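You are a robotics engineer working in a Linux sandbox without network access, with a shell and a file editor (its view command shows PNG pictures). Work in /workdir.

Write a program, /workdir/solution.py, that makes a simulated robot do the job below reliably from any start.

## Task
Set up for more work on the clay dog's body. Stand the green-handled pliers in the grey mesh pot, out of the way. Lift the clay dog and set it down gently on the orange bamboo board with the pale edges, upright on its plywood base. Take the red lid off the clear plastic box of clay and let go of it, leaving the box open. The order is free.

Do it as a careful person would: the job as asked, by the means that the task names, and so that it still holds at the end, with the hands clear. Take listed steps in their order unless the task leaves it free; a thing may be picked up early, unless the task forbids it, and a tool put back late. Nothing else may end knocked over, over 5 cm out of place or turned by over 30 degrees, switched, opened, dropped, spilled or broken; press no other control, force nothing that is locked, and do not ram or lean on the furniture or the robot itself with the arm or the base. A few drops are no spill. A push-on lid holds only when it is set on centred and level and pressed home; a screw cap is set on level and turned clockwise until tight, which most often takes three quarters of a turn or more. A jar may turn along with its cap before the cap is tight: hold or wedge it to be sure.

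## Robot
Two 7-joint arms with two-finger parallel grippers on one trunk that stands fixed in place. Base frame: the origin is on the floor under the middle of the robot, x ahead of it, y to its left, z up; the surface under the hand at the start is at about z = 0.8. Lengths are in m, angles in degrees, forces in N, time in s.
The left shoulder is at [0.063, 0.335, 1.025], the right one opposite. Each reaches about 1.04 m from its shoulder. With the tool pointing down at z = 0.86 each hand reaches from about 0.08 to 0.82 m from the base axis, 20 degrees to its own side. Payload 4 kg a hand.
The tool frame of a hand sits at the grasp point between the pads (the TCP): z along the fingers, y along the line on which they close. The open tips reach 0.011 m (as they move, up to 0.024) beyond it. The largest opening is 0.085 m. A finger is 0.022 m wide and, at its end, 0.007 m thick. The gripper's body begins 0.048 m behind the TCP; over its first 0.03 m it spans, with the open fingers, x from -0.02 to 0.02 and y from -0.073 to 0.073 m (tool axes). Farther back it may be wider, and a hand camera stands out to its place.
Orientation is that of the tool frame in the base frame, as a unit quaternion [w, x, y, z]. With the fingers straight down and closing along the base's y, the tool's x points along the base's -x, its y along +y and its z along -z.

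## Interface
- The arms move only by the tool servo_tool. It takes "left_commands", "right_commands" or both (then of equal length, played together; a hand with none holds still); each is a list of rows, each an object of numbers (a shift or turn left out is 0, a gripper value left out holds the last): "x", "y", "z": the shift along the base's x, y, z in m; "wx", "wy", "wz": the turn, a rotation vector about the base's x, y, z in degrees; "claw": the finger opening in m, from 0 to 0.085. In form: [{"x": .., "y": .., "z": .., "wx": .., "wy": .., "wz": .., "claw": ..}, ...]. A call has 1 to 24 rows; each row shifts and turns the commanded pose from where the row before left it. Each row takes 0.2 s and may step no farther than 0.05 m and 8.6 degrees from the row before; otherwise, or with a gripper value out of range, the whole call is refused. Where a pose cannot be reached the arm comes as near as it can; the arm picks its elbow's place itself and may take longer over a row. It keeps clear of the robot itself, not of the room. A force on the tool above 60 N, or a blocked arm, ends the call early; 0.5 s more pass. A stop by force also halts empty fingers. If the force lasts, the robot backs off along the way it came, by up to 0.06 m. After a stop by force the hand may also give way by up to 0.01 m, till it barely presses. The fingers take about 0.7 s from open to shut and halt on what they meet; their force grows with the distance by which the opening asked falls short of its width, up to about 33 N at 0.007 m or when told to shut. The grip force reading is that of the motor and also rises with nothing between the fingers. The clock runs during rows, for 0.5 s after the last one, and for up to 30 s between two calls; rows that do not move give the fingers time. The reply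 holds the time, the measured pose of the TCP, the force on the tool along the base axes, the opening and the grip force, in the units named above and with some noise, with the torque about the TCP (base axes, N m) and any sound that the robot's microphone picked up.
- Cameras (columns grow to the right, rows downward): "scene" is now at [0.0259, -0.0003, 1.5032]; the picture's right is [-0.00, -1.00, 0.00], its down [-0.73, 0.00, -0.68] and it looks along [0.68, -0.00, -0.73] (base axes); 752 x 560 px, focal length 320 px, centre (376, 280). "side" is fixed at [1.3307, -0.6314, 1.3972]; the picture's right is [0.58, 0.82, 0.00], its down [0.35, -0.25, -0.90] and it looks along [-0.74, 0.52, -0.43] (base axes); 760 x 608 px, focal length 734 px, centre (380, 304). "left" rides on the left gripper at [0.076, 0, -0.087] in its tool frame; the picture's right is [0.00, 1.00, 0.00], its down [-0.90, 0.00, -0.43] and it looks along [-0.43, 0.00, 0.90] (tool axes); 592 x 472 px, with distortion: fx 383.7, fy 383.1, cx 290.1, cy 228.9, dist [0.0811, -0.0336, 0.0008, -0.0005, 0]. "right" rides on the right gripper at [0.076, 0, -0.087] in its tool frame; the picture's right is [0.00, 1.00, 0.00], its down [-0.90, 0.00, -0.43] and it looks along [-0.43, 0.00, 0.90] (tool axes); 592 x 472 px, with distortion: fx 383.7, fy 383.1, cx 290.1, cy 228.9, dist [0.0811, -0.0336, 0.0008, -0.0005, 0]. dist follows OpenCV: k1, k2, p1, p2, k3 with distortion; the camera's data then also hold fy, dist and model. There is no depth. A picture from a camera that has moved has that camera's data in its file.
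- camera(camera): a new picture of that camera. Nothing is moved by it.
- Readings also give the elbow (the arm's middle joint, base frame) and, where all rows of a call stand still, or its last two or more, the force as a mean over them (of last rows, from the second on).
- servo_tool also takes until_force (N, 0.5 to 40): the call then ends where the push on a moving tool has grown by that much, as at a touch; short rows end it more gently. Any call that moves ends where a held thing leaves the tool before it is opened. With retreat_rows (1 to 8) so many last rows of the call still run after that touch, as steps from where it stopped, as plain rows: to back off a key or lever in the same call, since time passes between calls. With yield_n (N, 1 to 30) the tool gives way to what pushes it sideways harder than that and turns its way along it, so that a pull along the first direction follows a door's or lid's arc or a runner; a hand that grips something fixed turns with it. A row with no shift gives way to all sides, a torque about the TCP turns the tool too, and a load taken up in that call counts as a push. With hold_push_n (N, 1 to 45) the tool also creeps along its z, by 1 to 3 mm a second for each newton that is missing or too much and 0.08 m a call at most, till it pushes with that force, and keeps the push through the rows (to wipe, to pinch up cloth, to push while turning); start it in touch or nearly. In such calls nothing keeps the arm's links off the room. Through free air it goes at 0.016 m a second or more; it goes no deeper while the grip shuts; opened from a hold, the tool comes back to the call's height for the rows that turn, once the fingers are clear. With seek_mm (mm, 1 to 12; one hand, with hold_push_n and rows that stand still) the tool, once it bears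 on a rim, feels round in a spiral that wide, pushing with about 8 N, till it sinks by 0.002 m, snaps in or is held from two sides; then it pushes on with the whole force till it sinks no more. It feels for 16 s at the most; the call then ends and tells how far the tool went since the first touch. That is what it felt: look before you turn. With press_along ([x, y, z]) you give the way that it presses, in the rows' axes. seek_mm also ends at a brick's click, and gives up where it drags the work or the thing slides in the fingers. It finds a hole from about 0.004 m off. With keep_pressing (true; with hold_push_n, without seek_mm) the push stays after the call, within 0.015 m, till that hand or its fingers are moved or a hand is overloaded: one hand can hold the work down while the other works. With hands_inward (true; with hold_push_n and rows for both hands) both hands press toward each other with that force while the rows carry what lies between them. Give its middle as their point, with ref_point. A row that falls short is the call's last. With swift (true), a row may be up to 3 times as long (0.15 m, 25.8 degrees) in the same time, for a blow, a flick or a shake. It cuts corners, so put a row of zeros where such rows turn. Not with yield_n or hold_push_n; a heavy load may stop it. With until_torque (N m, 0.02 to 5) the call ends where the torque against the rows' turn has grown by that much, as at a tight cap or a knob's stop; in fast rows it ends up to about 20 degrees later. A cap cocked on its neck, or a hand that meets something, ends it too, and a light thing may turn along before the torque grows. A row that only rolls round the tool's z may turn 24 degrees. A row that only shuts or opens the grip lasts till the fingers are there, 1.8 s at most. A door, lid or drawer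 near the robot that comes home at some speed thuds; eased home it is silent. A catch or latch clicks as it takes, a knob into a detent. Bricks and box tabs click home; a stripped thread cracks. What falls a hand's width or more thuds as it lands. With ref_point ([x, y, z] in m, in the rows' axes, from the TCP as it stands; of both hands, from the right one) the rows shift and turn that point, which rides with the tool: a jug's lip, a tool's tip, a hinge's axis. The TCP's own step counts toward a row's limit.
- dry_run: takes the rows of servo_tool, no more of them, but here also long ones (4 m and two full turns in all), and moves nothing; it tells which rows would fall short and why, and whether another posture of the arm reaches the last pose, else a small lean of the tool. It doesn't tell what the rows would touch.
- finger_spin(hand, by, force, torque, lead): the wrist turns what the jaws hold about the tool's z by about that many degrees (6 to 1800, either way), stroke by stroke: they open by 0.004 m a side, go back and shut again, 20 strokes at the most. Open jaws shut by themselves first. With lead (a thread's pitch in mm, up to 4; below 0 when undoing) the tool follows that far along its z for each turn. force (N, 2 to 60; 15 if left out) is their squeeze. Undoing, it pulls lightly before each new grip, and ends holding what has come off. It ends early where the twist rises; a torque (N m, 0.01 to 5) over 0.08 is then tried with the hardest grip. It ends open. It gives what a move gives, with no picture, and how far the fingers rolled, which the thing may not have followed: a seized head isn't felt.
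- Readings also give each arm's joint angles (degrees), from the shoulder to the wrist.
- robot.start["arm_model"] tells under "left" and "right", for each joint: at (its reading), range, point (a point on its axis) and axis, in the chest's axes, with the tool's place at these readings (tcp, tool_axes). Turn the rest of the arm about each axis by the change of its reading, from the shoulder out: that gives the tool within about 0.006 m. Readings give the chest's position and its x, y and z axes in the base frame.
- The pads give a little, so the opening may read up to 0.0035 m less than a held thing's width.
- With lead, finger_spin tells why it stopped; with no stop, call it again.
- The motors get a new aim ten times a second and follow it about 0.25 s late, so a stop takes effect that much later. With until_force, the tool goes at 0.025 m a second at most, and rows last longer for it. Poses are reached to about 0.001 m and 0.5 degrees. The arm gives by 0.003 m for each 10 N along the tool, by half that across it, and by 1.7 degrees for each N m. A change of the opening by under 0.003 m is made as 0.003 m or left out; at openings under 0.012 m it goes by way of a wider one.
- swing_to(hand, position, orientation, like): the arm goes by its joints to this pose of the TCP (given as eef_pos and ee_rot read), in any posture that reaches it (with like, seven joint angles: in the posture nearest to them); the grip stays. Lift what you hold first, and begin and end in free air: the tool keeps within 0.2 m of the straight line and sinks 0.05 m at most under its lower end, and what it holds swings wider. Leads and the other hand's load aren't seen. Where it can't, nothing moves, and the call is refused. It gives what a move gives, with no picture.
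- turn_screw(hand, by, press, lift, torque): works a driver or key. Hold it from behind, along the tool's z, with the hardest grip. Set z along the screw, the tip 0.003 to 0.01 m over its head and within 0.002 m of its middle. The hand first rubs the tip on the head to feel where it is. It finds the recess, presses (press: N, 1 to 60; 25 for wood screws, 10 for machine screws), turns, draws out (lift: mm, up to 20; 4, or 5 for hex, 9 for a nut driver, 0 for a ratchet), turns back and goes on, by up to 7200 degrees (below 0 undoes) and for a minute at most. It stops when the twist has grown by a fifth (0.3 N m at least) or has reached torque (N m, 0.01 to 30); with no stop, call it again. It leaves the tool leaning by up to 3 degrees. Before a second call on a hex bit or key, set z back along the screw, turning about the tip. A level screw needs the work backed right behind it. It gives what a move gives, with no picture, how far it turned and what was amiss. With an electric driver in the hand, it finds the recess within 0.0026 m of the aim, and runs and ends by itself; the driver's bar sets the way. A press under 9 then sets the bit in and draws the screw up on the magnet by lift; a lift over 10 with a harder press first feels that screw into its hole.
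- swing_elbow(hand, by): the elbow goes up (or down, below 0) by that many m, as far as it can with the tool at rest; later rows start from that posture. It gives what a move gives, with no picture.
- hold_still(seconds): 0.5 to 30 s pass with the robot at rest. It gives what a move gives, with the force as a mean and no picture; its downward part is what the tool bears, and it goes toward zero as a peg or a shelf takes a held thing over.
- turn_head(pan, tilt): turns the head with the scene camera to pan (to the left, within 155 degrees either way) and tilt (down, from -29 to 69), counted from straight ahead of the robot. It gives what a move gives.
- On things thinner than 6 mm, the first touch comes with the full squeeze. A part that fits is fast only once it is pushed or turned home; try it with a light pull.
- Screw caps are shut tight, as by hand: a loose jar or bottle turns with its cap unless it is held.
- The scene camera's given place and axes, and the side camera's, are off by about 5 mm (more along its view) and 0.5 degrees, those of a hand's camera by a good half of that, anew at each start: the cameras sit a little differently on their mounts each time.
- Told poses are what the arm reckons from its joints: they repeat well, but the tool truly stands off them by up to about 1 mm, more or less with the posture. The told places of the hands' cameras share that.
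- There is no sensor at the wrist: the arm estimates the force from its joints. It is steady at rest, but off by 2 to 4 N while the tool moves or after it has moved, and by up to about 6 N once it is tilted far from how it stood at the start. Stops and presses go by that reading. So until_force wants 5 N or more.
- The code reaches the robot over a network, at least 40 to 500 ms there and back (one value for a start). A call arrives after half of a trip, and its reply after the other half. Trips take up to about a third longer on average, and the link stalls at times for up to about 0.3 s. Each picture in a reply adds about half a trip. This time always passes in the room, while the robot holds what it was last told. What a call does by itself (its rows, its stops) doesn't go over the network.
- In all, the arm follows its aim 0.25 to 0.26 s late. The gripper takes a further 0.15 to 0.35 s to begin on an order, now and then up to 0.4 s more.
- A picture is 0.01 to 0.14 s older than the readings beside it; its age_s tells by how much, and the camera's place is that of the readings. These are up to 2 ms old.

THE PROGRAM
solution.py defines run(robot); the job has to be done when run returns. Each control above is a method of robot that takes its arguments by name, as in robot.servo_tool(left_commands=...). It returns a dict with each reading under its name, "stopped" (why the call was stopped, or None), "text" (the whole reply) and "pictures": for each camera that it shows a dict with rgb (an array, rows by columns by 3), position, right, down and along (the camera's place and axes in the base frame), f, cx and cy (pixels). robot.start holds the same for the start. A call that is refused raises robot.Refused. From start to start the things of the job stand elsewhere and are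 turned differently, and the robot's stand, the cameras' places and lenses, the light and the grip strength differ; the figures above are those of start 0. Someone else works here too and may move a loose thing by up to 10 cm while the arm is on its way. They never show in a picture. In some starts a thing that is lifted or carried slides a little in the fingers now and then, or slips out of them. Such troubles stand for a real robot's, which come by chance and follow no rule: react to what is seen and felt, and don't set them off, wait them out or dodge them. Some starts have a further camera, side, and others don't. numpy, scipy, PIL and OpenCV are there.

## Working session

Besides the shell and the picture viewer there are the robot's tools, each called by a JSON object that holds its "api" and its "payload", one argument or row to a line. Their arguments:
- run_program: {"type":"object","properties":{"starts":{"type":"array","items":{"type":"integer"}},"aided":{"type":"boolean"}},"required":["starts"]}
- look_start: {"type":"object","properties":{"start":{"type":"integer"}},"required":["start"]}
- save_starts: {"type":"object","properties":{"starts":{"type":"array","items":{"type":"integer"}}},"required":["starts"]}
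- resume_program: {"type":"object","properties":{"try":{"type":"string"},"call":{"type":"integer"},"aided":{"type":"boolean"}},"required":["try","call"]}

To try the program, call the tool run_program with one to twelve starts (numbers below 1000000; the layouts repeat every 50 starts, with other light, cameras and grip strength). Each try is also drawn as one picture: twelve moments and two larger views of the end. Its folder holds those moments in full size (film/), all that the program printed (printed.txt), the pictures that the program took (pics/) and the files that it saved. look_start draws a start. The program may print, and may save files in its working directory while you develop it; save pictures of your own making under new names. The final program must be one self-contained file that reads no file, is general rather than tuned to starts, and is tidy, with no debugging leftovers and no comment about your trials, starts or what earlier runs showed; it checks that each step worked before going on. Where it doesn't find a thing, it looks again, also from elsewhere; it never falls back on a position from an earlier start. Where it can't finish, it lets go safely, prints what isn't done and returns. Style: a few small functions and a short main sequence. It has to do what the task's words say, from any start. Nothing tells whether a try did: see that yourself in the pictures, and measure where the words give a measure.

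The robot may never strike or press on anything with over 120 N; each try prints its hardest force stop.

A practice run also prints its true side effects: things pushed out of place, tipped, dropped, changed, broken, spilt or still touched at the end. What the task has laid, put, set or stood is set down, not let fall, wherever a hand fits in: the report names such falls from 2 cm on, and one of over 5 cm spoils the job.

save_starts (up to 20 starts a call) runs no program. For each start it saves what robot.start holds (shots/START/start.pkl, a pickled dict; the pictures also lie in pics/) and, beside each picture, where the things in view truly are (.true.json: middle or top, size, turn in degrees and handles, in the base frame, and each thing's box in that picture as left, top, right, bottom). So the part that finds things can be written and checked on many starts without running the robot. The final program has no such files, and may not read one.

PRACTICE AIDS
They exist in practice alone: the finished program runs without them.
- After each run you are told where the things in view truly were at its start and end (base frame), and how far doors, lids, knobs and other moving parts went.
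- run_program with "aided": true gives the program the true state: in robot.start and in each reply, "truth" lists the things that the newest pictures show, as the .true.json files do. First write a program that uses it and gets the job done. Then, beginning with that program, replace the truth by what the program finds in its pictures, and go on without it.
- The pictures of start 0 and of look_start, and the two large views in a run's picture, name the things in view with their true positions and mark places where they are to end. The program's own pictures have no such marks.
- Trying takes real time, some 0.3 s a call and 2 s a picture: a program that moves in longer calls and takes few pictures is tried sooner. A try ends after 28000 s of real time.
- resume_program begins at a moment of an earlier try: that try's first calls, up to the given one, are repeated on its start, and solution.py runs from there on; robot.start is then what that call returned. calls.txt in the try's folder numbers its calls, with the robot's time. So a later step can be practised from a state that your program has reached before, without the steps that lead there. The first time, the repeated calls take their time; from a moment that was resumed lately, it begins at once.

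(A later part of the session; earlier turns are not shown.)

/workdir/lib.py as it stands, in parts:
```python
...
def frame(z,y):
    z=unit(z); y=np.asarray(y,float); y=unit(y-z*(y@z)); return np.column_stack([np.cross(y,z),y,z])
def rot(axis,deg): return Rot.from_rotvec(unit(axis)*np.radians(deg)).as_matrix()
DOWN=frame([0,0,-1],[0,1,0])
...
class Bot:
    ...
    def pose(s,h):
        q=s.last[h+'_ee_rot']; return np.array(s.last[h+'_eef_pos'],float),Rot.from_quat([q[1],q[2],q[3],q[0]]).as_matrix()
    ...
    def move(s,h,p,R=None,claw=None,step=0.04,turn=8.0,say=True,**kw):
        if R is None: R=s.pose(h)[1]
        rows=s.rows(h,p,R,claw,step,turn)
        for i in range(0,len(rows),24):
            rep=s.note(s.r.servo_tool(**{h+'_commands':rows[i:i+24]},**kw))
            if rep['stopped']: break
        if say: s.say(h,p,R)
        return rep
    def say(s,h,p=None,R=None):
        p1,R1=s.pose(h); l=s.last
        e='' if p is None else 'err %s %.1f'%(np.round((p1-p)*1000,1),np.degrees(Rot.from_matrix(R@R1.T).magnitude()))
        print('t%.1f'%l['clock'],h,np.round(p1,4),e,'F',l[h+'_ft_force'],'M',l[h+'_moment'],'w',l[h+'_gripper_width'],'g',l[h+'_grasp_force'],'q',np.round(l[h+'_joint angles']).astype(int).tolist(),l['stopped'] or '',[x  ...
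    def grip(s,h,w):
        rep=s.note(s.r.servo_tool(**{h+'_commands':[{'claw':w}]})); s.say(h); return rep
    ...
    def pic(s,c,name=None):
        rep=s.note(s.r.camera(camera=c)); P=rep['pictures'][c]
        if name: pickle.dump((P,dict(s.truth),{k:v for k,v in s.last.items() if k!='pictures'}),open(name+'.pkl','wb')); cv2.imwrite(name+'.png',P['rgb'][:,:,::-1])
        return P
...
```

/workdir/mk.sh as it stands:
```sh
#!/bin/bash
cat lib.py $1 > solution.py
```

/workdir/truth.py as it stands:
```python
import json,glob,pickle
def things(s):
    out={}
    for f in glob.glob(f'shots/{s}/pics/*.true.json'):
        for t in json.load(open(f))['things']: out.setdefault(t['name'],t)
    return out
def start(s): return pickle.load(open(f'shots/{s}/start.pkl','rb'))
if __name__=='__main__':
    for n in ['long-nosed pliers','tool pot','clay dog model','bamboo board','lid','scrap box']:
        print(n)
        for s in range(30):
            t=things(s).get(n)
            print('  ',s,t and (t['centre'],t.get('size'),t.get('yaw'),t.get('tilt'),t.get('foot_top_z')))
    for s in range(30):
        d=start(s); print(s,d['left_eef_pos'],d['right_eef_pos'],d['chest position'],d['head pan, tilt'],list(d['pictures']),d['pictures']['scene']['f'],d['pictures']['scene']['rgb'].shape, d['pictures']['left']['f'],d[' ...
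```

```bash
cd /workdir; ls runs/003_start0 runs/003_start0/*/ | head -80; cat runs/003_start0/calls.txt | head -30; cat > mont.py <<'E'
import sys,cv2,numpy as np
out=sys.argv[1]; cols=int(sys.argv[2]); sc=float(sys.argv[3]); ims=[cv2.imread(f) for f in sys.argv[4:]]
ims=[cv2.resize(i,None,fx=sc,fy=sc,interpolation=cv2.INTER_CUBIC if sc>1 else cv2.INTER_AREA) for i in ims]
h=max(i.shape[0] for i in ims); w=max(i.shape[1] for i in ims); rows=-(-len(ims)//cols)
W=np.zeros((rows*h,cols*w,3),np.uint8)
for k,i in enumerate(ims): W[k//cols*h:k//cols*h+i.shape[0],k%cols*w:k%cols*w+i.shape[1]]=i
cv2.imwrite(out,W)
E
cd runs/003_start0; python3 ../../mont.py ../../view/a.png 3 1 lid_top.png lid_side.png pliers.png board.png pot.png dog_top.png
```

```text
runs/003_start0:
board.pkl
board.png
calls.txt
dog_top.pkl
dog_top.png
film
film.png
lid_side.pkl
lid_side.png
lid_top.pkl
lid_top.png
pics
pliers.pkl
pliers.png
pot.pkl
pot.png
printed.txt
scene.pkl
scene.png
solution.py

runs/003_start0/film/:
00_0s.png
01_7s.png
02_7s.png
03_13s.png
04_20s.png
05_20s.png
06_27s.png
07_27s.png
08_32s.png
09_33s.png
10_33s.png
11_33s.png

runs/003_start0/pics/:
000_left.json
000_left.png
000_right.json
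000_right.png
000_scene.json
000_scene.png
000_side.json
000_side.png
004_left.json
004_left.png
008_left.json
008_left.png
012_left.json
012_left.png
014_left.json
014_left.png
017_left.json
017_left.png
019_right.json
019_right.png
021_scene.json
021_scene.png
1 4.1 s servo_tool
2 6.8 s servo_tool
3 7.3 s camera
4 11.3 s servo_tool
5 13.3 s servo_tool
6 13.8 s camera
7 16.4 s servo_tool
8 20.4 s servo_tool
9 21.0 s camera
10 22.4 s servo_tool
11 22.8 s camera
12 27.0 s servo_tool
13 27.4 s camera
14 31.5 s servo_tool
15 32.0 s camera
16 32.7 s camera
```

View /workdir/view/a.png

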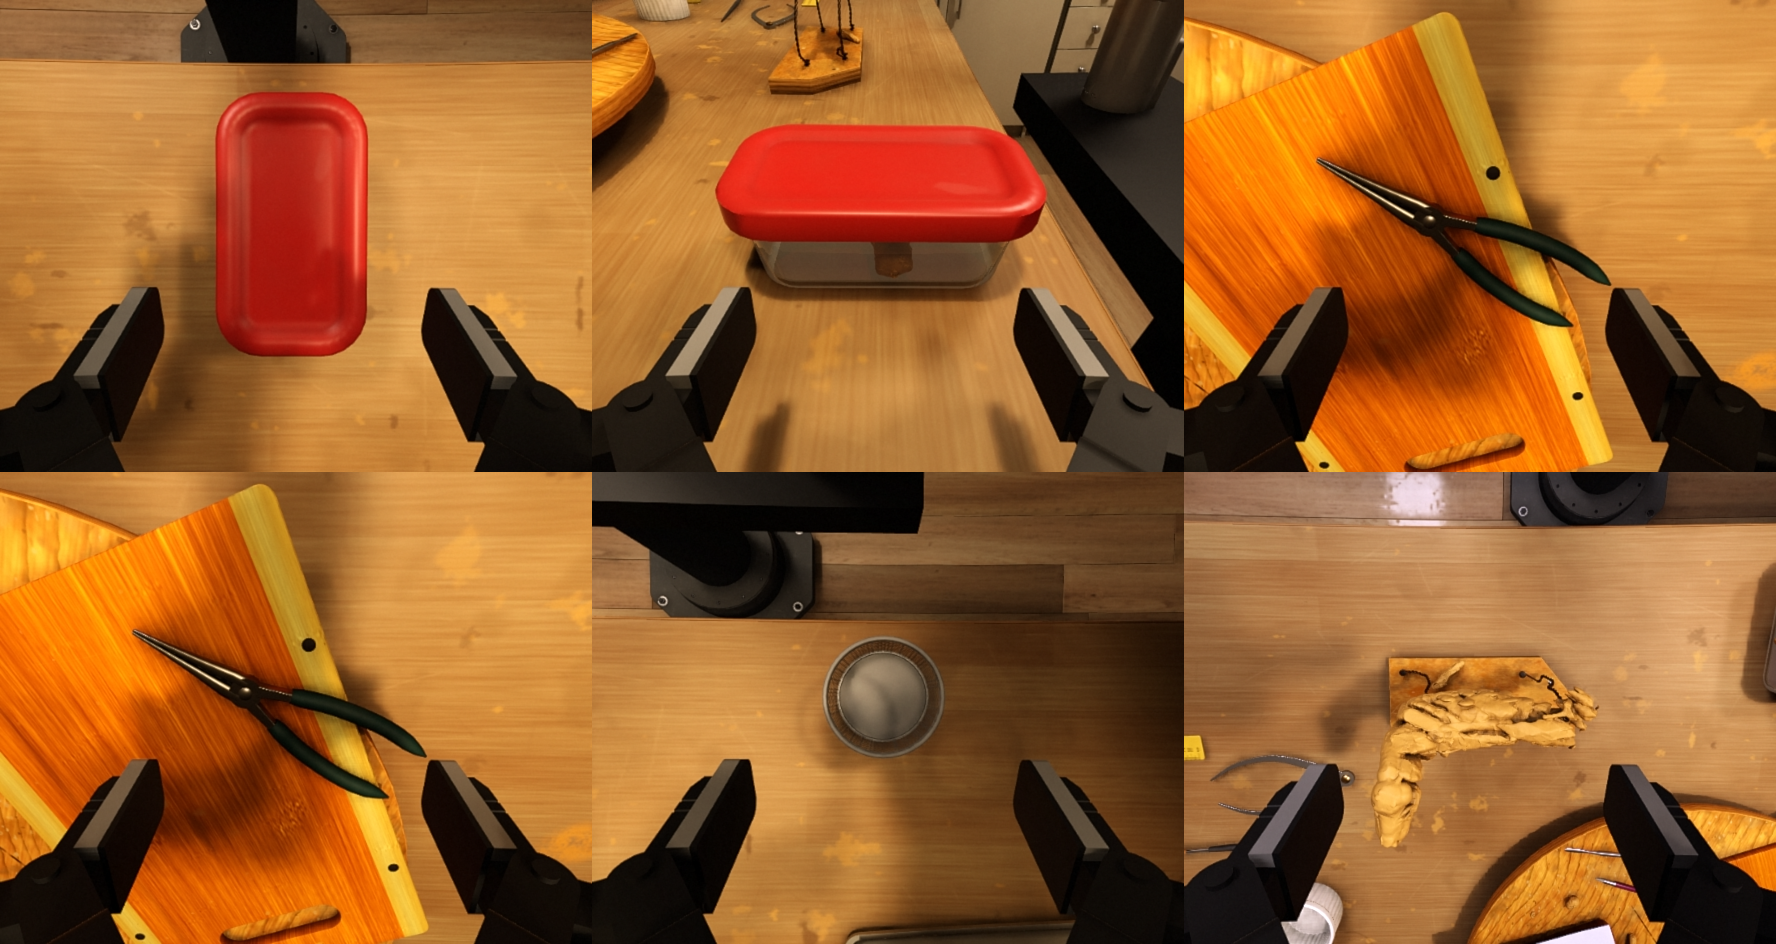

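```bash
cd /workdir
cat > e2.py <<'E'
def run(robot):
    b=Bot(robot)
    T=b.truth; lid=np.array(T['lid']['centre'])
    b.move('right',[0.35,-0.35,1.2],DOWN)
    b.move('left',lid+[0,0,0.1],DOWN,claw=0.0)
    def probe(p,z0,dz):
        b.move('left',[p[0],p[1],z0],DOWN,say=False)
        rep=b.move('left',[p[0],p[1],z0-dz],DOWN,step=0.002,until_force=5)
        b.move('left',[p[0],p[1],z0],DOWN,say=False)
    for dx,dy in [(0,0),(0,0.02),(0,0.03),(0,0.04),(0.05,0),(0.065,0),(0.08,0)]:
        probe(lid+[dx,dy,0],0.905,0.04)
    b.move('left',lid+[0,0.15,0.1],DOWN)
    probe(lid+[0,0.15,0],0.84,0.03)
    b.move('left',lid+[0,0.15,0.2],DOWN)
    R=frame([0.3,-1,-0.15],[0,0,1])
    if R[0,0]>0: R=R@np.diag([-1,-1,1])
    print(R)
    p=lid+[-0.075,0.14,0.015]
    b.move('left',p+[0,0,0.15],R); b.move('left',p,R); b.pic('left','lid_side')
    p=lid+[-0.16,0.10,0.005]
    b.move('left',p,R); b.pic('left','lid_side2'); b.pic('side','side')
E
./mk.sh e2.py
```

```text
(no output)
```

{"api": "run_program", "payload": {
  "starts": [0],
  "aided": true
}}

```text
start 0: the program ran to its end; ended at 67 s after 34 calls; force stops 0; side effects: none; picture: runs/004_start0/film.png
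truly, at the start (base frame, m): long-nosed pliers middle [0.743, 0.158, 0.871], turned -121.0 degrees; tool pot middle [0.36, 0.421, 0.849], turned -120.0 degrees; clay dog model middle [0.507, -0.322, 0.923], turned 179.0 degrees; bamboo board middle [0.838, 0.102, 0.86], turned -69.0 degrees; scrap box middle [0.42, 0.07, 0.83], turned 0.0 degrees; lid middle [0.42, 0.07, 0.859], turned 0.0 degrees; thick clay roll middle [0.418, 0.072, 0.82]; steel spatula middle [0.695, -0.138, 0.858], turned -95.0 degrees; purple clay shaper middle [0.74, -0.136, 0.858], turned -107.0 degrees; clay strip middle [0.467, -0.369, 0.823]; clay nugget middle [0.762, -0.205, 0.86]
truly, at the end (base frame, m): long-nosed pliers middle [0.743, 0.158, 0.871], turned -121.0 degrees; tool pot middle [0.36, 0.421, 0.849], turned -120.0 degrees; clay dog model middle [0.507, -0.322, 0.923], turned 179.0 degrees; bamboo board middle [0.838, 0.102, 0.86], turned -69.0 degrees; scrap box middle [0.42, 0.07, 0.83], turned 0.0 degrees; lid middle [0.42, 0.07, 0.859], turned 0.0 degrees; thick clay roll middle [0.418, 0.072, 0.82]; middle bench drawer middle [0.521, -0.05, 0.663], slid to 0.0 (shut 0.0, open 0.36); clay strip middle [0.467, -0.369, 0.823]; clay pellet middle [0.599, 0.477, 0.812]; clay coil middle [0.642, 0.458, 0.81]
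truly, parts that move: middle bench drawer slides from 0 (shut) to 360 (open) mm: 0 at the start, 0 to 0 on the way, 0 at the end; pliers arm turns from 0 (shut) to 32 (open) degrees: 0 at the start, 0 to 0 on the way, 0 at the end; left bench drawer slides from 0 (shut) to 360 (open) mm: 0 at the start, 0 to 0 on the way, 0 at the end
as much as was asked; the commanded pose now lies on the row's line, as far along as the tool got 
t28.1 left [0.4203 0.1099 0.8913] err [ 0.3 -0.1 26.3] 0.2 F [0.9, -0.4, -0.6] M [-0.01, 0.38, -0.05] w 0.0 g 25.4 q [30, 26, -1, 104, 1, 50, 148] stopped in row 9 (left hand): the force on the tool changed by as much as was asked; the commanded pose now lies on the row's line, as far along as the tool got 
t33.7 left [0.4701 0.0705 0.8874] err [ 0.1  0.5 22.4] 0.3 F [1.6, 0.0, 0.4] M [-0.1, 0.24, 0.0] w 0.0 g 23.4 q [31, 33, -2, 92, 1, 55, 147] stopped in row 10 (left hand): the force on the tool changed by as much as was asked; the commanded pose now lies on the row's line, as far along as the tool got 
t39.0 left [0.4855 0.0696 0.8914] err [ 0.5 -0.4 26.4] 0.3 F [-0.1, 1.4, 0.9] M [-0.2, 0.03, -0.16] w 0.0 g 24.8 q [30, 34, -2, 89, 2, 57, 147] stopped in row 10 (left hand): the force on the tool changed by as much as was asked; the commanded pose now lies on the row's line, as far along as the tool got 
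t44.5 left [0.4999 0.0703 0.8914] err [-0.1  0.3 26.4] 0.3 F [0.2, 0.7, 0.4] M [-0.35, 0.05, -0.03] w 0.0 g 24.8 q [28, 36, -3, 86, 2, 58, 148] stopped in row 11 (left hand): the force on the tool changed by as much as was asked; the commanded pose now lies on the row's line, as far along as the tool got 
t47.7 left [0.4194 0.2202 0.9593] err [-0.6  0.2  0.3] 0.3 F [-1.6, 0.6, -1.6] M [-0.11, -0.27, 0.07] w 0.0 g 25.4 q [13, 15, -5, 106, 1, 59, 162]  
t52.2 left [0.4209 0.2199 0.8236] err [ 0.9 -0.1 13.6] 0.4 F [0.0, -0.3, 0.7] M [-0.19, 0.03, 0.08] w 0.0 g 25.6 q [14, 29, -5, 117, 5, 34, 158] stopped in row 10 (left hand): the force on the tool changed by as much as was asked; the commanded pose now lies on the row's line, as far along as the tool got 
t55.5 left [0.4197 0.2201 1.0588] err [-0.3  0.1 -0.2] 0.3 F [1.4, -0.6, -1.8] M [0.09, 0.24, 0.03] w 0.0 g 25.6 q [9, 10, -9, 93, 2, 77, 162]  
[[-0.95782629 -0.04086479  0.28442728]
 [-0.28734789  0.13621596 -0.94809093]
 [ 0.         -0.98983599 -0.14221364]]
t59.8 left [0.3452 0.2102 1.0234] err [ 0.2  0.2 -0.6] 0.3 F [1.1, 1.9, -2.6] M [-0.4, 0.18, -0.46] w 0.0 g 25.6 q [-88, 82, -91, 139, 2, 23, 175]  
t61.7 left [0.3446 0.2093 0.8731] err [-0.4 -0.7 -0.9] 0.4 F [0.3, -2.0, -1.8] M [0.03, 0.22, -0.17] w 0.0 g 25.5 q [-90, 105, -71, 136, 39, 26, 167]  
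t65.1 left [0.2898 0.1849 0.8668] err [29.8 14.9  2.8] 0.2 F [0.5, 0.0, -1.1] M [-0.27, 0.17, -0.44] w 0.0 g 26.0 q [-101, 126, -78, 145, 72, 44, 134]
```

```bash
cd /workdir; cut -c1-75 runs/004_start0/printed.txt | head -12; cd runs/004_start0; python3 ../../mont.py ../../view/a.png 2 1.5 lid_side.png lid_side2.png; sed -i "s/l\['stopped'\] or ''/(l['stopped'] or '')[:70]/" ../../lib.py
```

```text
t4.1 right [ 0.3499 -0.349   1.1999] err [-0.1  1.  -0.1] 0.4 F [0.1, 2.9, 
t6.9 left [0.4199 0.0699 0.9586] err [-0.1 -0.1 -0.4] 0.2 F [0.7, 0.4, 1.9]
t11.7 left [0.4191 0.0698 0.8876] err [-0.9 -0.2 22.6] 0.5 F [1.0, 1.6, -0.
t17.2 left [0.4197 0.0902 0.8874] err [-0.3  0.2 22.4] 0.1 F [1.2, 0.7, -0.
t23.0 left [0.4199 0.0997 0.8875] err [-0.1 -0.3 22.5] 0.5 F [1.4, 0.2, 0.5
t28.1 left [0.4203 0.1099 0.8913] err [ 0.3 -0.1 26.3] 0.2 F [0.9, -0.4, -0
t33.7 left [0.4701 0.0705 0.8874] err [ 0.1  0.5 22.4] 0.3 F [1.6, 0.0, 0.4
t39.0 left [0.4855 0.0696 0.8914] err [ 0.5 -0.4 26.4] 0.3 F [-0.1, 1.4, 0.
t44.5 left [0.4999 0.0703 0.8914] err [-0.1  0.3 26.4] 0.3 F [0.2, 0.7, 0.4
t47.7 left [0.4194 0.2202 0.9593] err [-0.6  0.2  0.3] 0.3 F [-1.6, 0.6, -1
t52.2 left [0.4209 0.2199 0.8236] err [ 0.9 -0.1 13.6] 0.4 F [0.0, -0.3, 0.
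t55.5 left [0.4197 0.2201 1.0588] err [-0.3  0.1 -0.2] 0.3 F [1.4, -0.6, -1
```

View /workdir/view/a.png

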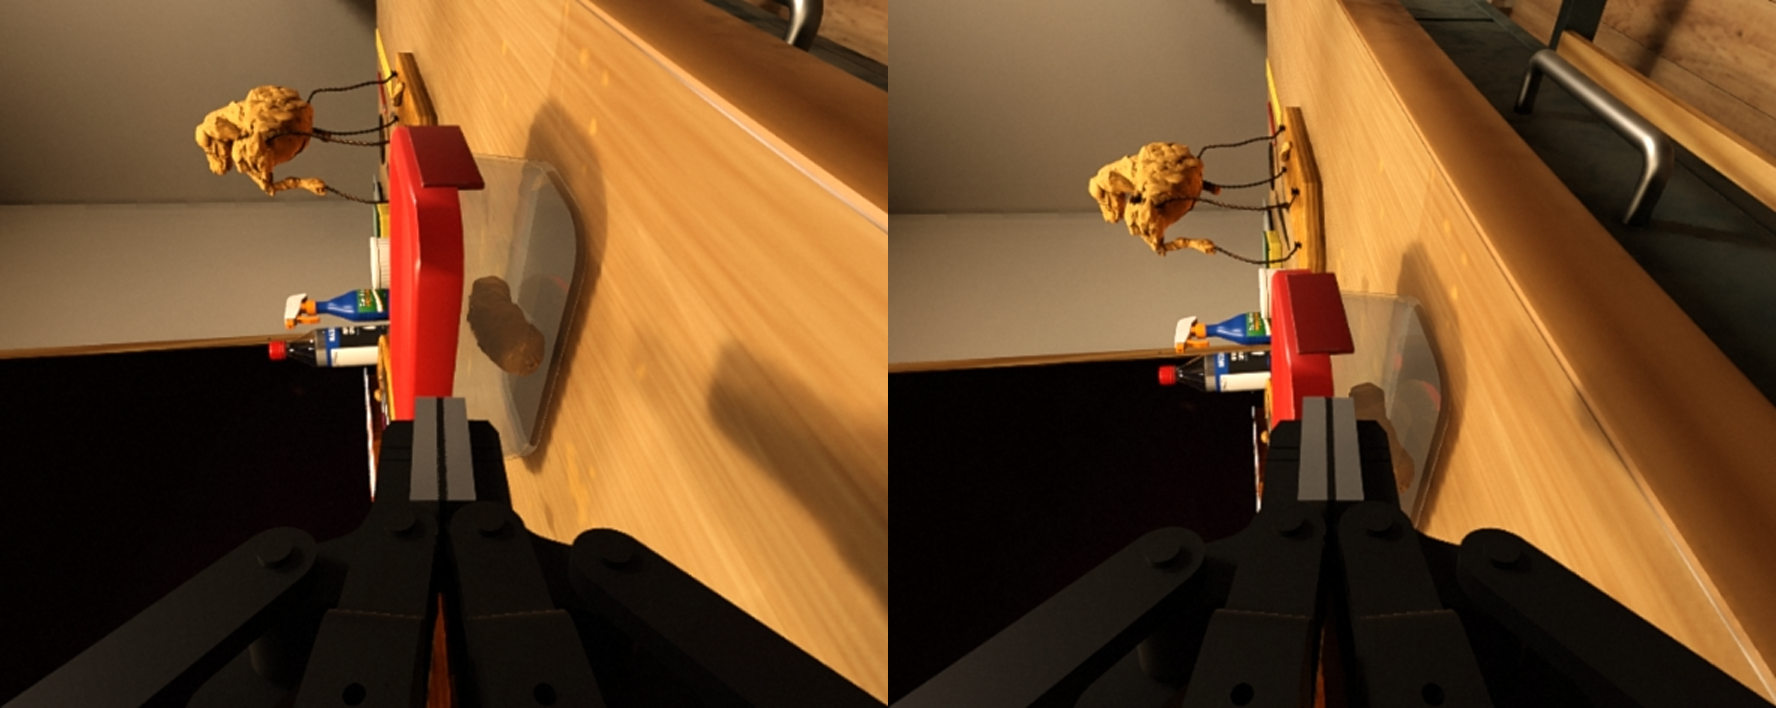

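```bash
cd /workdir; cat > e3.py <<'E'
def run(robot):
    b=Bot(robot)
    T=b.truth; lid=np.array(T['lid']['centre'])
    b.move('right',[0.35,-0.35,1.2],DOWN)
    p=lid+[0,0.043,0]; p[2]=0.91
    b.move('left',p+[0,0,0.1],DOWN,claw=0.03)
    b.move('left',p,DOWN)
    b.move('left',p-[0,0,0.035],DOWN,step=0.002,until_force=5)
    p=b.pose('left')[0]+[0,0,0.0012]
    b.move('left',p,DOWN)
    b.grip('left',0.0); b.pic('left','g0'); b.pic('side','s0'); print(T['lid'],T['scrap box'])
    for i,dz in enumerate([0.005,0.01,0.02,0.05]):
        b.move('left',p+[0,0,dz],DOWN,step=0.004); b.pic('left','g%d'%(i+1)); b.pic('side','s%d'%(i+1)); print(T['lid'],T['scrap box'])
E
./mk.sh e3.py
```

```text
(no output)
```

{"api": "run_program", "payload": {
  "starts": [0],
  "aided": true
}}

```text
start 0: the program ran to its end; ended at 30 s after 20 calls; force stops 0; side effects: scrap box was pushed out of place; scrap box/cap is still touched; picture: runs/005_start0/film.png
truly, at the start (base frame, m): long-nosed pliers middle [0.743, 0.158, 0.871], turned -121.0 degrees; tool pot middle [0.36, 0.421, 0.849], turned -120.0 degrees; clay dog model middle [0.507, -0.322, 0.923], turned 179.0 degrees; bamboo board middle [0.838, 0.102, 0.86], turned -69.0 degrees; scrap box middle [0.42, 0.07, 0.83], turned 0.0 degrees; lid middle [0.42, 0.07, 0.859], turned 0.0 degrees; thick clay roll middle [0.418, 0.072, 0.82]; steel spatula middle [0.695, -0.138, 0.858], turned -95.0 degrees; purple clay shaper middle [0.74, -0.136, 0.858], turned -107.0 degrees; clay strip middle [0.467, -0.369, 0.823]; clay nugget middle [0.762, -0.205, 0.86]
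truly, at the end (base frame, m): long-nosed pliers middle [0.743, 0.158, 0.871], turned -121.0 degrees; tool pot middle [0.36, 0.421, 0.849], turned -120.0 degrees; clay dog model middle [0.507, -0.322, 0.923], turned 179.0 degrees; bamboo board middle [0.838, 0.102, 0.86], turned -69.0 degrees; scrap box middle [0.42, 0.07, 0.881], turned 0.0 degrees; lid middle [0.42, 0.07, 0.91], turned 0.0 degrees; thick clay roll middle [0.417, 0.072, 0.87]; middle bench drawer middle [0.521, -0.05, 0.663], slid to 0.0 (shut 0.0, open 0.36); pliers arm middle [0.775, 0.167, 0.871], turned to 0.0 degrees (shut 0.0, open 32.0); steel spatula middle [0.695, -0.138, 0.858], turned -95.0 degrees; clay strip middle [0.467, -0.369, 0.823]; purple clay shaper middle [0.74, -0.136, 0.858], turned -107.0 degrees; clay pellet middle [0.599, 0.477, 0.812]; clay coil middle [0.642, 0.458, 0.81]; clay pellet middle [0.687, 0.432, 0.812]
truly, parts that move: pliers arm turns from 0 (shut) to 32 (open) degrees: 0 at the start, 0 to 0 on the way, 0 at the end; middle bench drawer slides from 0 (shut) to 360 (open) mm: 0 at the start, 0 to 0 on the way, 0 at the end
, 0.8, -1.0] M [-0.24, 0.03, -0.02] w 0.0304 g 0.1 q [34, 24, 4, 103, -2, 53, 151]  
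t12.5 left [0.4204 0.1127 0.887 ] err [ 0.4 -0.3 12. ] 0.2 F [1.0, -0.7, 0.5] M [0.09, 0.13, 0.08] w 0.0304 g 0.0 q [33, 26, 3, 105, -2, 49, 151] stopped in row 15 (left hand): the force on the tool changed by as muc 
t13.7 left [0.4204 0.1123 0.8881] err [ 0.  -0.4 -0.1] 0.1 F [1.5, -0.9, -0.1] M [0.05, 0.18, -0.02] w 0.0304 g 0.0 q [33, 26, 3, 105, -2, 49, 151]  
t15.3 left [0.4205 0.1123 0.8882]  F [1.7, -1.1, -0.2] M [0.08, 0.21, -0.06] w 0.012 g 32.9 q [33, 26, 3, 105, -2, 49, 151]  
{'name': 'lid', 'centre': [0.42, 0.069, 0.859], 'size': [0.17, 0.098, 0.017], 'yaw': 0.0, 'tilt': 0, 'foot_top_z': [0.851, 0.868]} {'name': 'scrap box', 'centre': [0.42, 0.069, 0.83], 'size': [0.162, 0.09, 0.061], 'yaw': 0.0, 'tilt': 0, 'foot_top_z': [0.8, 0.861]}
t18.0 left [0.4197 0.1133 0.8922] err [-0.7  0.6 -1. ] 0.0 F [0.5, -0.6, -2.2] M [0.06, 0.2, -0.21] w 0.012 g 32.7 q [33, 25, 3, 105, -2, 50, 151]  
{'name': 'lid', 'centre': [0.419, 0.07, 0.864], 'size': [0.17, 0.098, 0.017], 'yaw': 0.0, 'tilt': 0, 'foot_top_z': [0.855, 0.872]} {'name': 'scrap box', 'centre': [0.419, 0.07, 0.835], 'size': [0.162, 0.09, 0.061], 'yaw': 0.0, 'tilt': 0, 'foot_top_z': [0.804, 0.865]}
t20.9 left [0.4207 0.1124 0.8989] err [ 0.3 -0.3  0.7] 0.0 F [1.1, 0.2, -2.3] M [0.05, 0.32, -0.03] w 0.012 g 33.0 q [33, 25, 3, 104, -2, 51, 151]  
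{'name': 'lid', 'centre': [0.42, 0.069, 0.87], 'size': [0.17, 0.098, 0.017], 'yaw': 0.0, 'tilt': 0, 'foot_top_z': [0.862, 0.879]} {'name': 'scrap box', 'centre': [0.42, 0.069, 0.841], 'size': [0.162, 0.09, 0.061], 'yaw': 0.0, 'tilt': 0, 'foot_top_z': [0.811, 0.872]}
t23.9 left [0.4203 0.1127 0.9082] err [-0.1  0.   0. ] 0.2 F [0.6, 0.3, -1.2] M [0.03, 0.13, -0.1] w 0.012 g 32.8 q [33, 24, 3, 104, -2, 52, 151]  
{'name': 'lid', 'centre': [0.42, 0.07, 0.879], 'size': [0.17, 0.098, 0.017], 'yaw': 0.0, 'tilt': 0, 'foot_top_z': [0.871, 0.888]} {'name': 'scrap box', 'centre': [0.42, 0.07, 0.85], 'size': [0.162, 0.09, 0.061], 'yaw': 0.0, 'tilt': 0, 'foot_top_z': [0.82, 0.881]}
t27.9 left [0.4204 0.1133 0.9389] err [0.  0.6 0.7] 0.2 F [1.1, -0.6, -2.9] M [0.04, 0.21, -0.04] w 0.012 g 33.4 q [33, 22, 3, 101, -1, 58, 150]  
{'name': 'lid', 'centre': [0.42, 0.07, 0.91], 'size': [0.17, 0.098, 0.017], 'yaw': 0.0, 'tilt': 0, 'foot_top_z': [0.901, 0.918]} {'name': 'scrap box', 'centre': [0.42, 0.07, 0.881], 'size': [0.162, 0.09, 0.061], 'yaw': 0.0, 'tilt': 0, 'foot_top_z': [0.85, 0.911]}
```

```bash
cd /workdir
cat > geo.py <<'E'
import numpy as np, cv2, pickle
def K(P): return np.array([[P['f'],0,P['cx']],[0,P.get('fy',P['f']),P['cy']],[0,0,1.]])
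def axes(P): return np.array([P['right'],P['down'],P['along']],float)
def rays(P,uv):
    uv=np.asarray(uv,float).reshape(-1,1,2); n=cv2.undistortPoints(uv,K(P),np.asarray(P.get('dist',np.zeros(5)),float)).reshape(-1,2)
    return np.c_[n,np.ones(len(n))]@axes(P)
def on(P,uv,val,ax=2):
    r=rays(P,uv); c=np.asarray(P['position']); return c+r*((val-c[ax])/r[:,ax])[:,None]
def proj(P,X):
    X=np.asarray(X,float); q=(X-np.asarray(P['position']))@axes(P).T; x=q[...,0]/q[...,2]; y=q[...,1]/q[...,2]
    k1,k2,p1,p2,k3=P.get('dist',np.zeros(5)); r2=x*x+y*y; s=1+k1*r2+k2*r2*r2+k3*r2**3
    return np.stack([P['cx']+P['f']*(x*s+2*p1*x*y+p2*(r2+2*x*x)),P['cy']+P.get('fy',P['f'])*(y*s+p1*(r2+2*y*y)+2*p2*x*y)],-1)
def load(f): return pickle.load(open(f,'rb'))
E
cat > e4.py <<'E'
def run(robot):
    b=Bot(robot)
    b.move('left',[0.42,0.113,1.0],DOWN)
    b.move('left',[0.42,0.113,1.0],rot([0,0,1],90)@DOWN)
    b.pic('side','s0'); c=np.array(b.truth['scrap box']['centre']); print(b.truth['scrap box'])
    R=frame([0,1,0],[-1,0,0])
    if R[2,0]<0: R=R@np.diag([-1,-1,1])
    print(R)
    b.move('right',[c[0],-0.2,1.2],R)
    b.move('right',c+[0,-0.17,0.0],R); b.pic('right','r0')
    b.move('right',c+[0,-0.17,-0.076],R); b.pic('right','r1')
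    b.move('right',c+[0,-0.17,-0.03],R)
    for dz in (-0.032,-0.026,-0.02,-0.012):
        b.move('right',c+[0,-0.12,dz],R,claw=0.085,say=False)
        b.move('right',c+[0,-0.055,dz],R,step=0.005,until_force=5); b.pic('right','r2_%d'%(dz*1000))
        if not b.last['stopped']:
            b.grip('right',0.06);b.grip('right',0.085)
        b.pic('side','s1');print(b.truth['scrap box'])
        b.move('right',c+[0,-0.12,dz],R,claw=0.085,say=False)
E
./mk.sh e4.py; cat runs/005_start0/calls.txt | tail -5
```

```text
16 24.4 s camera
17 25.1 s camera
18 27.9 s servo_tool
19 28.4 s camera
20 29.1 s camera
```

{"api": "resume_program", "payload": {
  "try": "005_start0",
  "call": 18,
  "aided": true
}}

```text
start 0: the program ran to its end; ended at 68 s after 29 calls; force stops 6, the hardest at 93 N; side effects: scrap box was pushed out of place; scrap box/cap is still touched; picture: runs/006_start0/film.png
truly, at the start (base frame, m): long-nosed pliers middle [0.743, 0.158, 0.871], turned -121.0 degrees; tool pot middle [0.36, 0.421, 0.849], turned -120.0 degrees; clay dog model middle [0.507, -0.322, 0.923], turned 179.0 degrees; bamboo board middle [0.838, 0.102, 0.86], turned -69.0 degrees; scrap box middle [0.42, 0.07, 0.83], turned 0.0 degrees; lid middle [0.42, 0.07, 0.859], turned 0.0 degrees; thick clay roll middle [0.418, 0.072, 0.82]; steel spatula middle [0.695, -0.138, 0.858], turned -95.0 degrees; purple clay shaper middle [0.74, -0.136, 0.858], turned -107.0 degrees; clay strip middle [0.467, -0.369, 0.823]; clay nugget middle [0.762, -0.205, 0.86]
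truly, at the end (base frame, m): long-nosed pliers middle [0.743, 0.158, 0.871], turned -121.0 degrees; tool pot middle [0.36, 0.421, 0.849], turned -120.0 degrees; clay dog model middle [0.525, -0.256, 0.923], turned -174.0 degrees; bamboo board middle [0.838, 0.102, 0.86], turned -69.0 degrees; scrap box middle [0.462, 0.112, 0.941], turned 90.0 degrees; lid middle [0.463, 0.112, 0.97], turned 90.0 degrees; thick clay roll middle [0.462, 0.114, 0.931]; steel spatula middle [0.695, -0.138, 0.858], turned -95.0 degrees; middle bench drawer middle [0.521, -0.05, 0.663], slid to 0.0 (shut 0.0, open 0.36); purple clay shaper middle [0.74, -0.136, 0.858], turned -107.0 degrees; clay strip middle [0.492, -0.317, 0.823]; pliers arm middle [0.775, 0.167, 0.871], turned to 0.0 degrees (shut 0.0, open 32.0); clay nugget middle [0.762, -0.205, 0.86]; clay twist middle [0.84, -0.123, 0.862]; clay crumb middle [0.873, -0.127, 0.875], turned 9.0 degrees; clay pellet middle [0.599, 0.477, 0.812]
truly, parts that move: pliers arm turns from 0 (shut) to 32 (open) degrees: 0 at the start, 0 to 0 on the way, 0 at the end; middle bench drawer slides from 0 (shut) to 360 (open) mm: 0 at the start, 0 to 0 on the way, 0 at the end
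ame': 'scrap box', 'centre': [0.463, 0.112, 0.942], 'size': [0.162, 0.09, 0.061], 'yaw': 90.0, 'tilt': 0, 'foot_top_z': [0.911, 0.973]}
[[0. 1. 0.]
 [0. 0. 1.]
 [1. 0. 0.]]
t37.7 right [ 0.4639 -0.1999  1.1995] err [ 0.9  0.1 -0.5] 0.2 F [-0.8, 2.6, 1.0] M [-0.05, 0.13, -0.16] w 0.0851 g 0.1 q [-64, 48, -70, 99, -48, 72, 112]  
t40.1 right [ 0.4663 -0.0995  1.0325] err [  3.3 -41.5  90.5] 2.7 F [-2.1, 3.2, 0.4] M [0.12, 0.0, -0.24] w 0.0851 g 0.1 q [-49, 67, -63, 112, -49, 47, 138] stopped in row 7 (right hand): the arm was blocked (hand on something  
t42.1 right [ 0.472  -0.0987  1.0287] err [  9.  -40.7 162.7] 5.3 F [-3.7, 3.5, 1.6] M [0.02, 0.11, -0.5] w 0.0851 g 0.0 q [-49, 67, -64, 112, -49, 46, 140] stopped in row 2 (right hand): the arm was blocked (hand on something  
t44.1 right [ 0.4785 -0.098   1.0251] err [ 15.5 -40.  113.1] 7.6 F [-1.3, 3.9, 0.7] M [0.06, 0.14, -0.16] w 0.0851 g 0.0 q [-49, 68, -64, 111, -48, 44, 142] stopped in row 2 (right hand): the arm was blocked (hand on something  
t47.3 right [ 0.4794 -0.0777  1.0137] err [  16.4 -134.7  103.7] 8.2 F [-1.9, 2.6, 1.5] M [-0.04, 0.02, -0.19] w 0.0851 g 0.1 q [-47, 70, -65, 112, -50, 40, 145] stopped in row 5 (right hand): the arm was blocked; the commanded pose 
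{'name': 'scrap box', 'centre': [0.462, 0.112, 0.942], 'size': [0.162, 0.09, 0.061], 'yaw': 90.0, 'tilt': 1, 'foot_top_z': [0.911, 0.973]}
t53.4 right [ 0.4744 -0.038   0.9842] err [ 11.4 -95.   68.2] 9.7 F [-3.0, 5.2, 2.7] M [-0.34, -0.01, -0.35] w 0.0851 g 0.1 q [-41, 69, -65, 114, -52, 30, 144] stopped in row 4 (right hand): the force on the tool changed by as muc 
{'name': 'scrap box', 'centre': [0.462, 0.112, 0.942], 'size': [0.162, 0.09, 0.061], 'yaw': 90.0, 'tilt': 1, 'foot_top_z': [0.91, 0.973]}
t59.2 right [ 0.4735 -0.0236  0.9721] err [ 10.5 -80.6  50.1] 12.7 F [-2.4, 3.2, 2.8] M [-0.45, 0.02, -0.34] w 0.0851 g 0.0 q [-39, 68, -66, 115, -54, 25, 143] stopped in row 3 (right hand): the force on the tool changed by as muc 
{'name': 'scrap box', 'centre': [0.462, 0.112, 0.941], 'size': [0.162, 0.09, 0.061], 'yaw': 90.0, 'tilt': 1, 'foot_top_z': [0.91, 0.973]}
t65.0 right [ 0.4695 -0.0168  0.971 ] err [  6.5 -73.8  41. ] 12.3 F [-2.6, 2.4, 2.1] M [-0.31, 0.06, -0.4] w 0.0851 g 0.0 q [-38, 69, -67, 115, -53, 24, 141] stopped in row 2 (right hand): the force on the tool changed by as muc 
{'name': 'scrap box', 'centre': [0.462, 0.112, 0.941], 'size': [0.162, 0.09, 0.061], 'yaw': 90.0, 'tilt': 1, 'foot_top_z': [0.91, 0.973]}
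```

View /workdir/runs/006_start0/film.png

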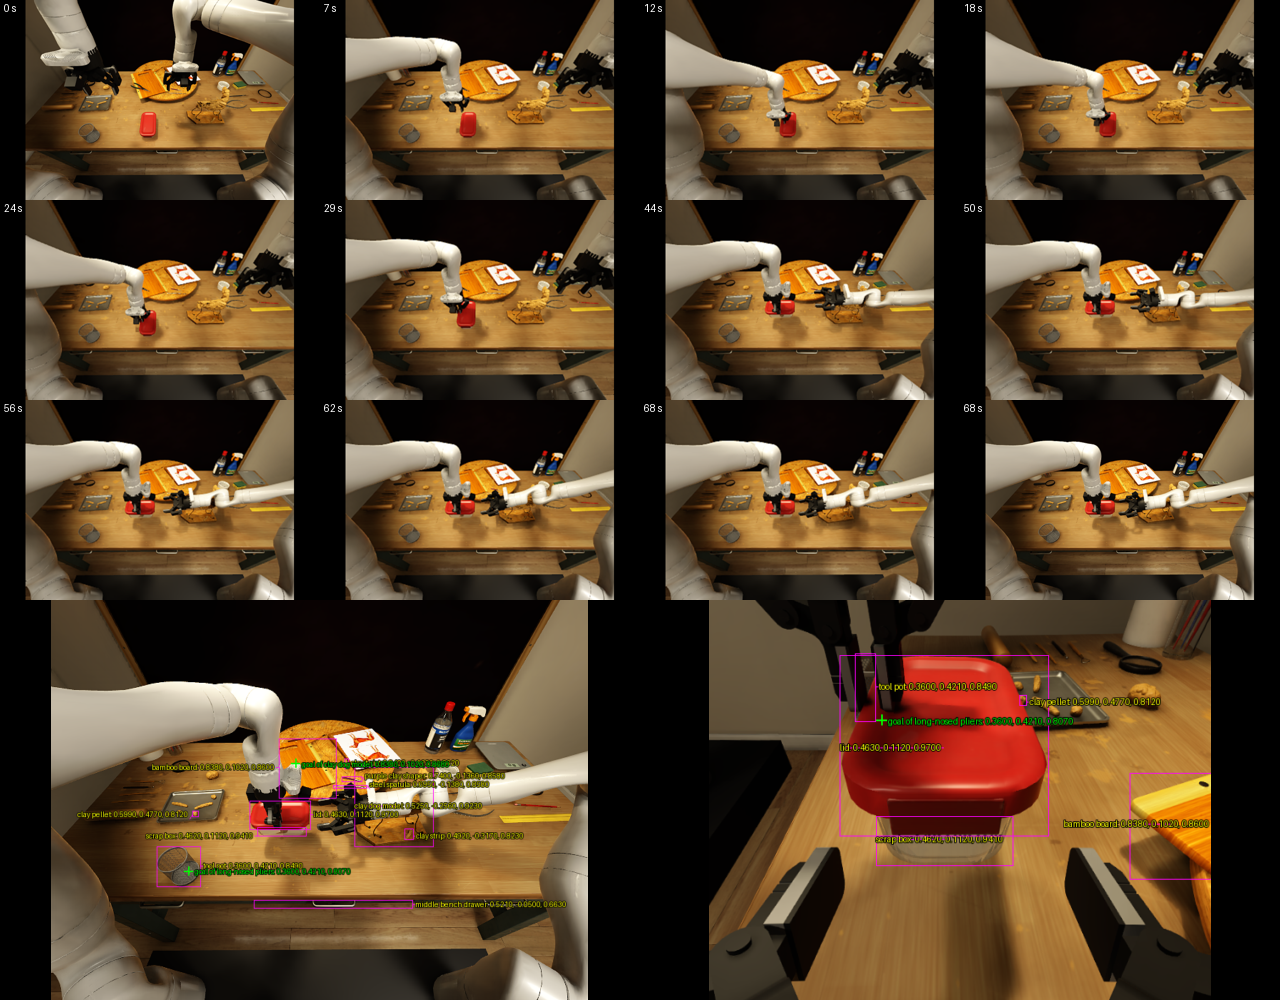

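```bash
cd /workdir; cat > e4.py <<'E'
def run(robot):
    b=Bot(robot)
    b.move('left',[0.42,0.113,1.0],DOWN)
    b.move('left',[0.40,0.15,1.2],rot([0,0,1],90)@DOWN)
    b.pic('side','s0'); b.pic('scene'); c=np.array(b.truth['scrap box']['centre']); print(b.truth['scrap box'])
    R=frame([0,1,0],[1,0,0])
    b.move('right',[c[0],-0.2,1.25],R)
    b.move('right',c+[0,-0.17,0.0],R); b.pic('right','r0')
    b.move('right',c+[0,-0.12,-0.03],R); b.pic('right','r1')
    for dz in (-0.036,-0.03,-0.024,-0.018,-0.012,-0.006):
        b.move('right',c+[0,-0.12,dz],R,claw=0.085,say=False)
        b.move('right',c+[0,-0.055,dz],R,step=0.005,until_force=5)
        if not b.last['stopped']:
            b.grip('right',0.06); b.pic('right','r2_%d'%(dz*1000));b.grip('right',0.085)
        b.move('right',c+[0,-0.12,dz],R,claw=0.085,say=False)
    b.pic('side','s1');print(b.truth['scrap box'])
E
./mk.sh e4.py
```

```text
(no output)
```

{"api": "resume_program", "payload": {
  "try": "005_start0",
  "call": 18,
  "aided": true
}}

```text
start 0: the program ran to its end; ended at 107 s after 46 calls; force stops 0; side effects: scrap box was pushed out of place; scrap box/cap is still touched; picture: runs/007_start0/film.png
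truly, at the start (base frame, m): long-nosed pliers middle [0.743, 0.158, 0.871], turned -121.0 degrees; tool pot middle [0.36, 0.421, 0.849], turned -120.0 degrees; clay dog model middle [0.507, -0.322, 0.923], turned 179.0 degrees; bamboo board middle [0.838, 0.102, 0.86], turned -69.0 degrees; scrap box middle [0.42, 0.07, 0.83], turned 0.0 degrees; lid middle [0.42, 0.07, 0.859], turned 0.0 degrees; thick clay roll middle [0.418, 0.072, 0.82]; steel spatula middle [0.695, -0.138, 0.858], turned -95.0 degrees; purple clay shaper middle [0.74, -0.136, 0.858], turned -107.0 degrees; clay strip middle [0.467, -0.369, 0.823]; clay nugget middle [0.762, -0.205, 0.86]
truly, at the end (base frame, m): long-nosed pliers middle [0.743, 0.158, 0.871], turned -121.0 degrees; tool pot middle [0.36, 0.421, 0.849], turned -120.0 degrees; clay dog model middle [0.507, -0.322, 0.923], turned 179.0 degrees; bamboo board middle [0.838, 0.102, 0.86], turned -69.0 degrees; scrap box middle [0.441, 0.149, 1.14], turned 90.0 degrees; lid middle [0.442, 0.149, 1.169], turned 90.0 degrees; thick clay roll middle [0.44, 0.143, 1.129]; steel spatula middle [0.695, -0.138, 0.858], turned -95.0 degrees; purple clay shaper middle [0.74, -0.136, 0.858], turned -107.0 degrees; pliers arm middle [0.775, 0.167, 0.871], turned to 0.0 degrees (shut 0.0, open 32.0)
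truly, parts that move: middle bench drawer slides from 0 (shut) to 360 (open) mm: 0 at the start, 0 to 0 on the way, 0 at the end; pliers arm turns from 0 (shut) to 32 (open) degrees: 0 at the start, 0 to 0 on the way, 0 at the end
60, -72, 113, -86, 29, 156]  
t51.0 right [0.4428 0.0943 1.104 ]  F [-3.0, 1.7, 0.6] M [0.13, -0.06, -0.2] w 0.0731 g 32.4 q [-25, 60, -72, 113, -86, 29, 156]  
t54.0 right [0.4428 0.0943 1.104 ]  F [-2.5, 2.5, 0.7] M [0.1, 0.01, -0.24] w 0.0851 g 0.0 q [-25, 60, -72, 113, -86, 29, 156]  
t60.3 right [0.4422 0.0948 1.1117] err [0.2 0.8 0.7] 0.2 F [-1.8, 3.1, 0.5] M [0.08, 0.04, -0.29] w 0.0851 g 0.0 q [-26, 60, -73, 113, -86, 28, 155]  
t61.9 right [0.4423 0.0944 1.1118]  F [-2.0, 3.1, 0.4] M [0.14, 0.03, -0.29] w 0.0743 g 33.3 q [-26, 59, -73, 113, -86, 28, 155]  
t64.1 right [0.4423 0.0944 1.1117]  F [-2.2, 3.3, 0.4] M [0.15, 0.03, -0.31] w 0.0851 g 0.1 q [-26, 59, -73, 113, -86, 28, 155]  
t70.5 right [0.4421 0.0944 1.117 ] err [0.1 0.4 0. ] 0.2 F [-2.6, 2.9, 0.1] M [0.08, 0.06, -0.36] w 0.0851 g 0.1 q [-26, 59, -73, 113, -86, 29, 154]  
t72.4 right [0.4423 0.094  1.117 ]  F [-2.6, 2.0, 0.0] M [0.1, 0.0, -0.41] w 0.0752 g 32.8 q [-26, 59, -73, 113, -86, 29, 154]  
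t74.7 right [0.4423 0.094  1.117 ]  F [-3.0, 2.6, -0.1] M [0.09, 0.04, -0.41] w 0.0851 g 0.1 q [-26, 59, -73, 113, -86, 29, 154]  
t80.8 right [0.4424 0.0932 1.1217] err [ 0.4 -0.8 -1.3] 0.0 F [-2.0, 2.5, 0.7] M [0.07, 0.06, -0.19] w 0.0851 g 0.1 q [-26, 58, -73, 112, -84, 29, 152]  
t82.4 right [0.442  0.0928 1.1216]  F [-1.6, 1.9, 0.1] M [0.19, -0.03, -0.4] w 0.0759 g 32.8 q [-26, 58, -73, 113, -85, 29, 152]  
t84.7 right [0.4419 0.0931 1.1224]  F [-2.2, 1.2, -0.1] M [0.17, -0.07, -0.3] w 0.0851 g 0.1 q [-26, 58, -73, 112, -84, 29, 152]  
t90.8 right [0.4416 0.0937 1.1301] err [-0.4 -0.3  1.1] 0.2 F [-1.7, 2.4, 1.5] M [-0.1, 0.08, -0.23] w 0.0851 g 0.0 q [-26, 57, -73, 112, -84, 29, 150]  
t92.4 right [0.4421 0.093  1.1296]  F [-1.5, 1.8, 1.5] M [-0.09, 0.14, -0.39] w 0.0775 g 33.1 q [-26, 57, -73, 112, -84, 29, 150]  
t94.5 right [0.4412 0.0936 1.1304]  F [-1.3, 3.8, 1.0] M [0.0, 0.15, -0.17] w 0.0851 g 0.0 q [-26, 57, -73, 112, -84, 29, 150]  
t101.1 right [0.4427 0.0939 1.1354] err [ 0.7 -0.1  0.4] 0.2 F [-1.6, 4.5, 1.3] M [-0.06, 0.12, -0.07] w 0.0851 g 0.3 q [-26, 56, -74, 112, -84, 29, 149]  
t102.7 right [0.4425 0.094  1.1352]  F [-1.8, 4.0, 1.0] M [-0.01, 0.09, -0.06] w 0.0784 g 32.8 q [-26, 57, -74, 112, -84, 29, 149]  
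t105.0 right [0.4425 0.094  1.1352]  F [-1.8, 4.6, 1.0] M [0.0, 0.1, -0.11] w 0.0851 g 0.0 q [-26, 57, -74, 112, -84, 29, 149]  
{'name': 'scrap box', 'centre': [0.441, 0.149, 1.14], 'size': [0.162, 0.09, 0.061], 'yaw': 90.0, 'tilt': 1, 'foot_top_z': [1.108, 1.171]}
```

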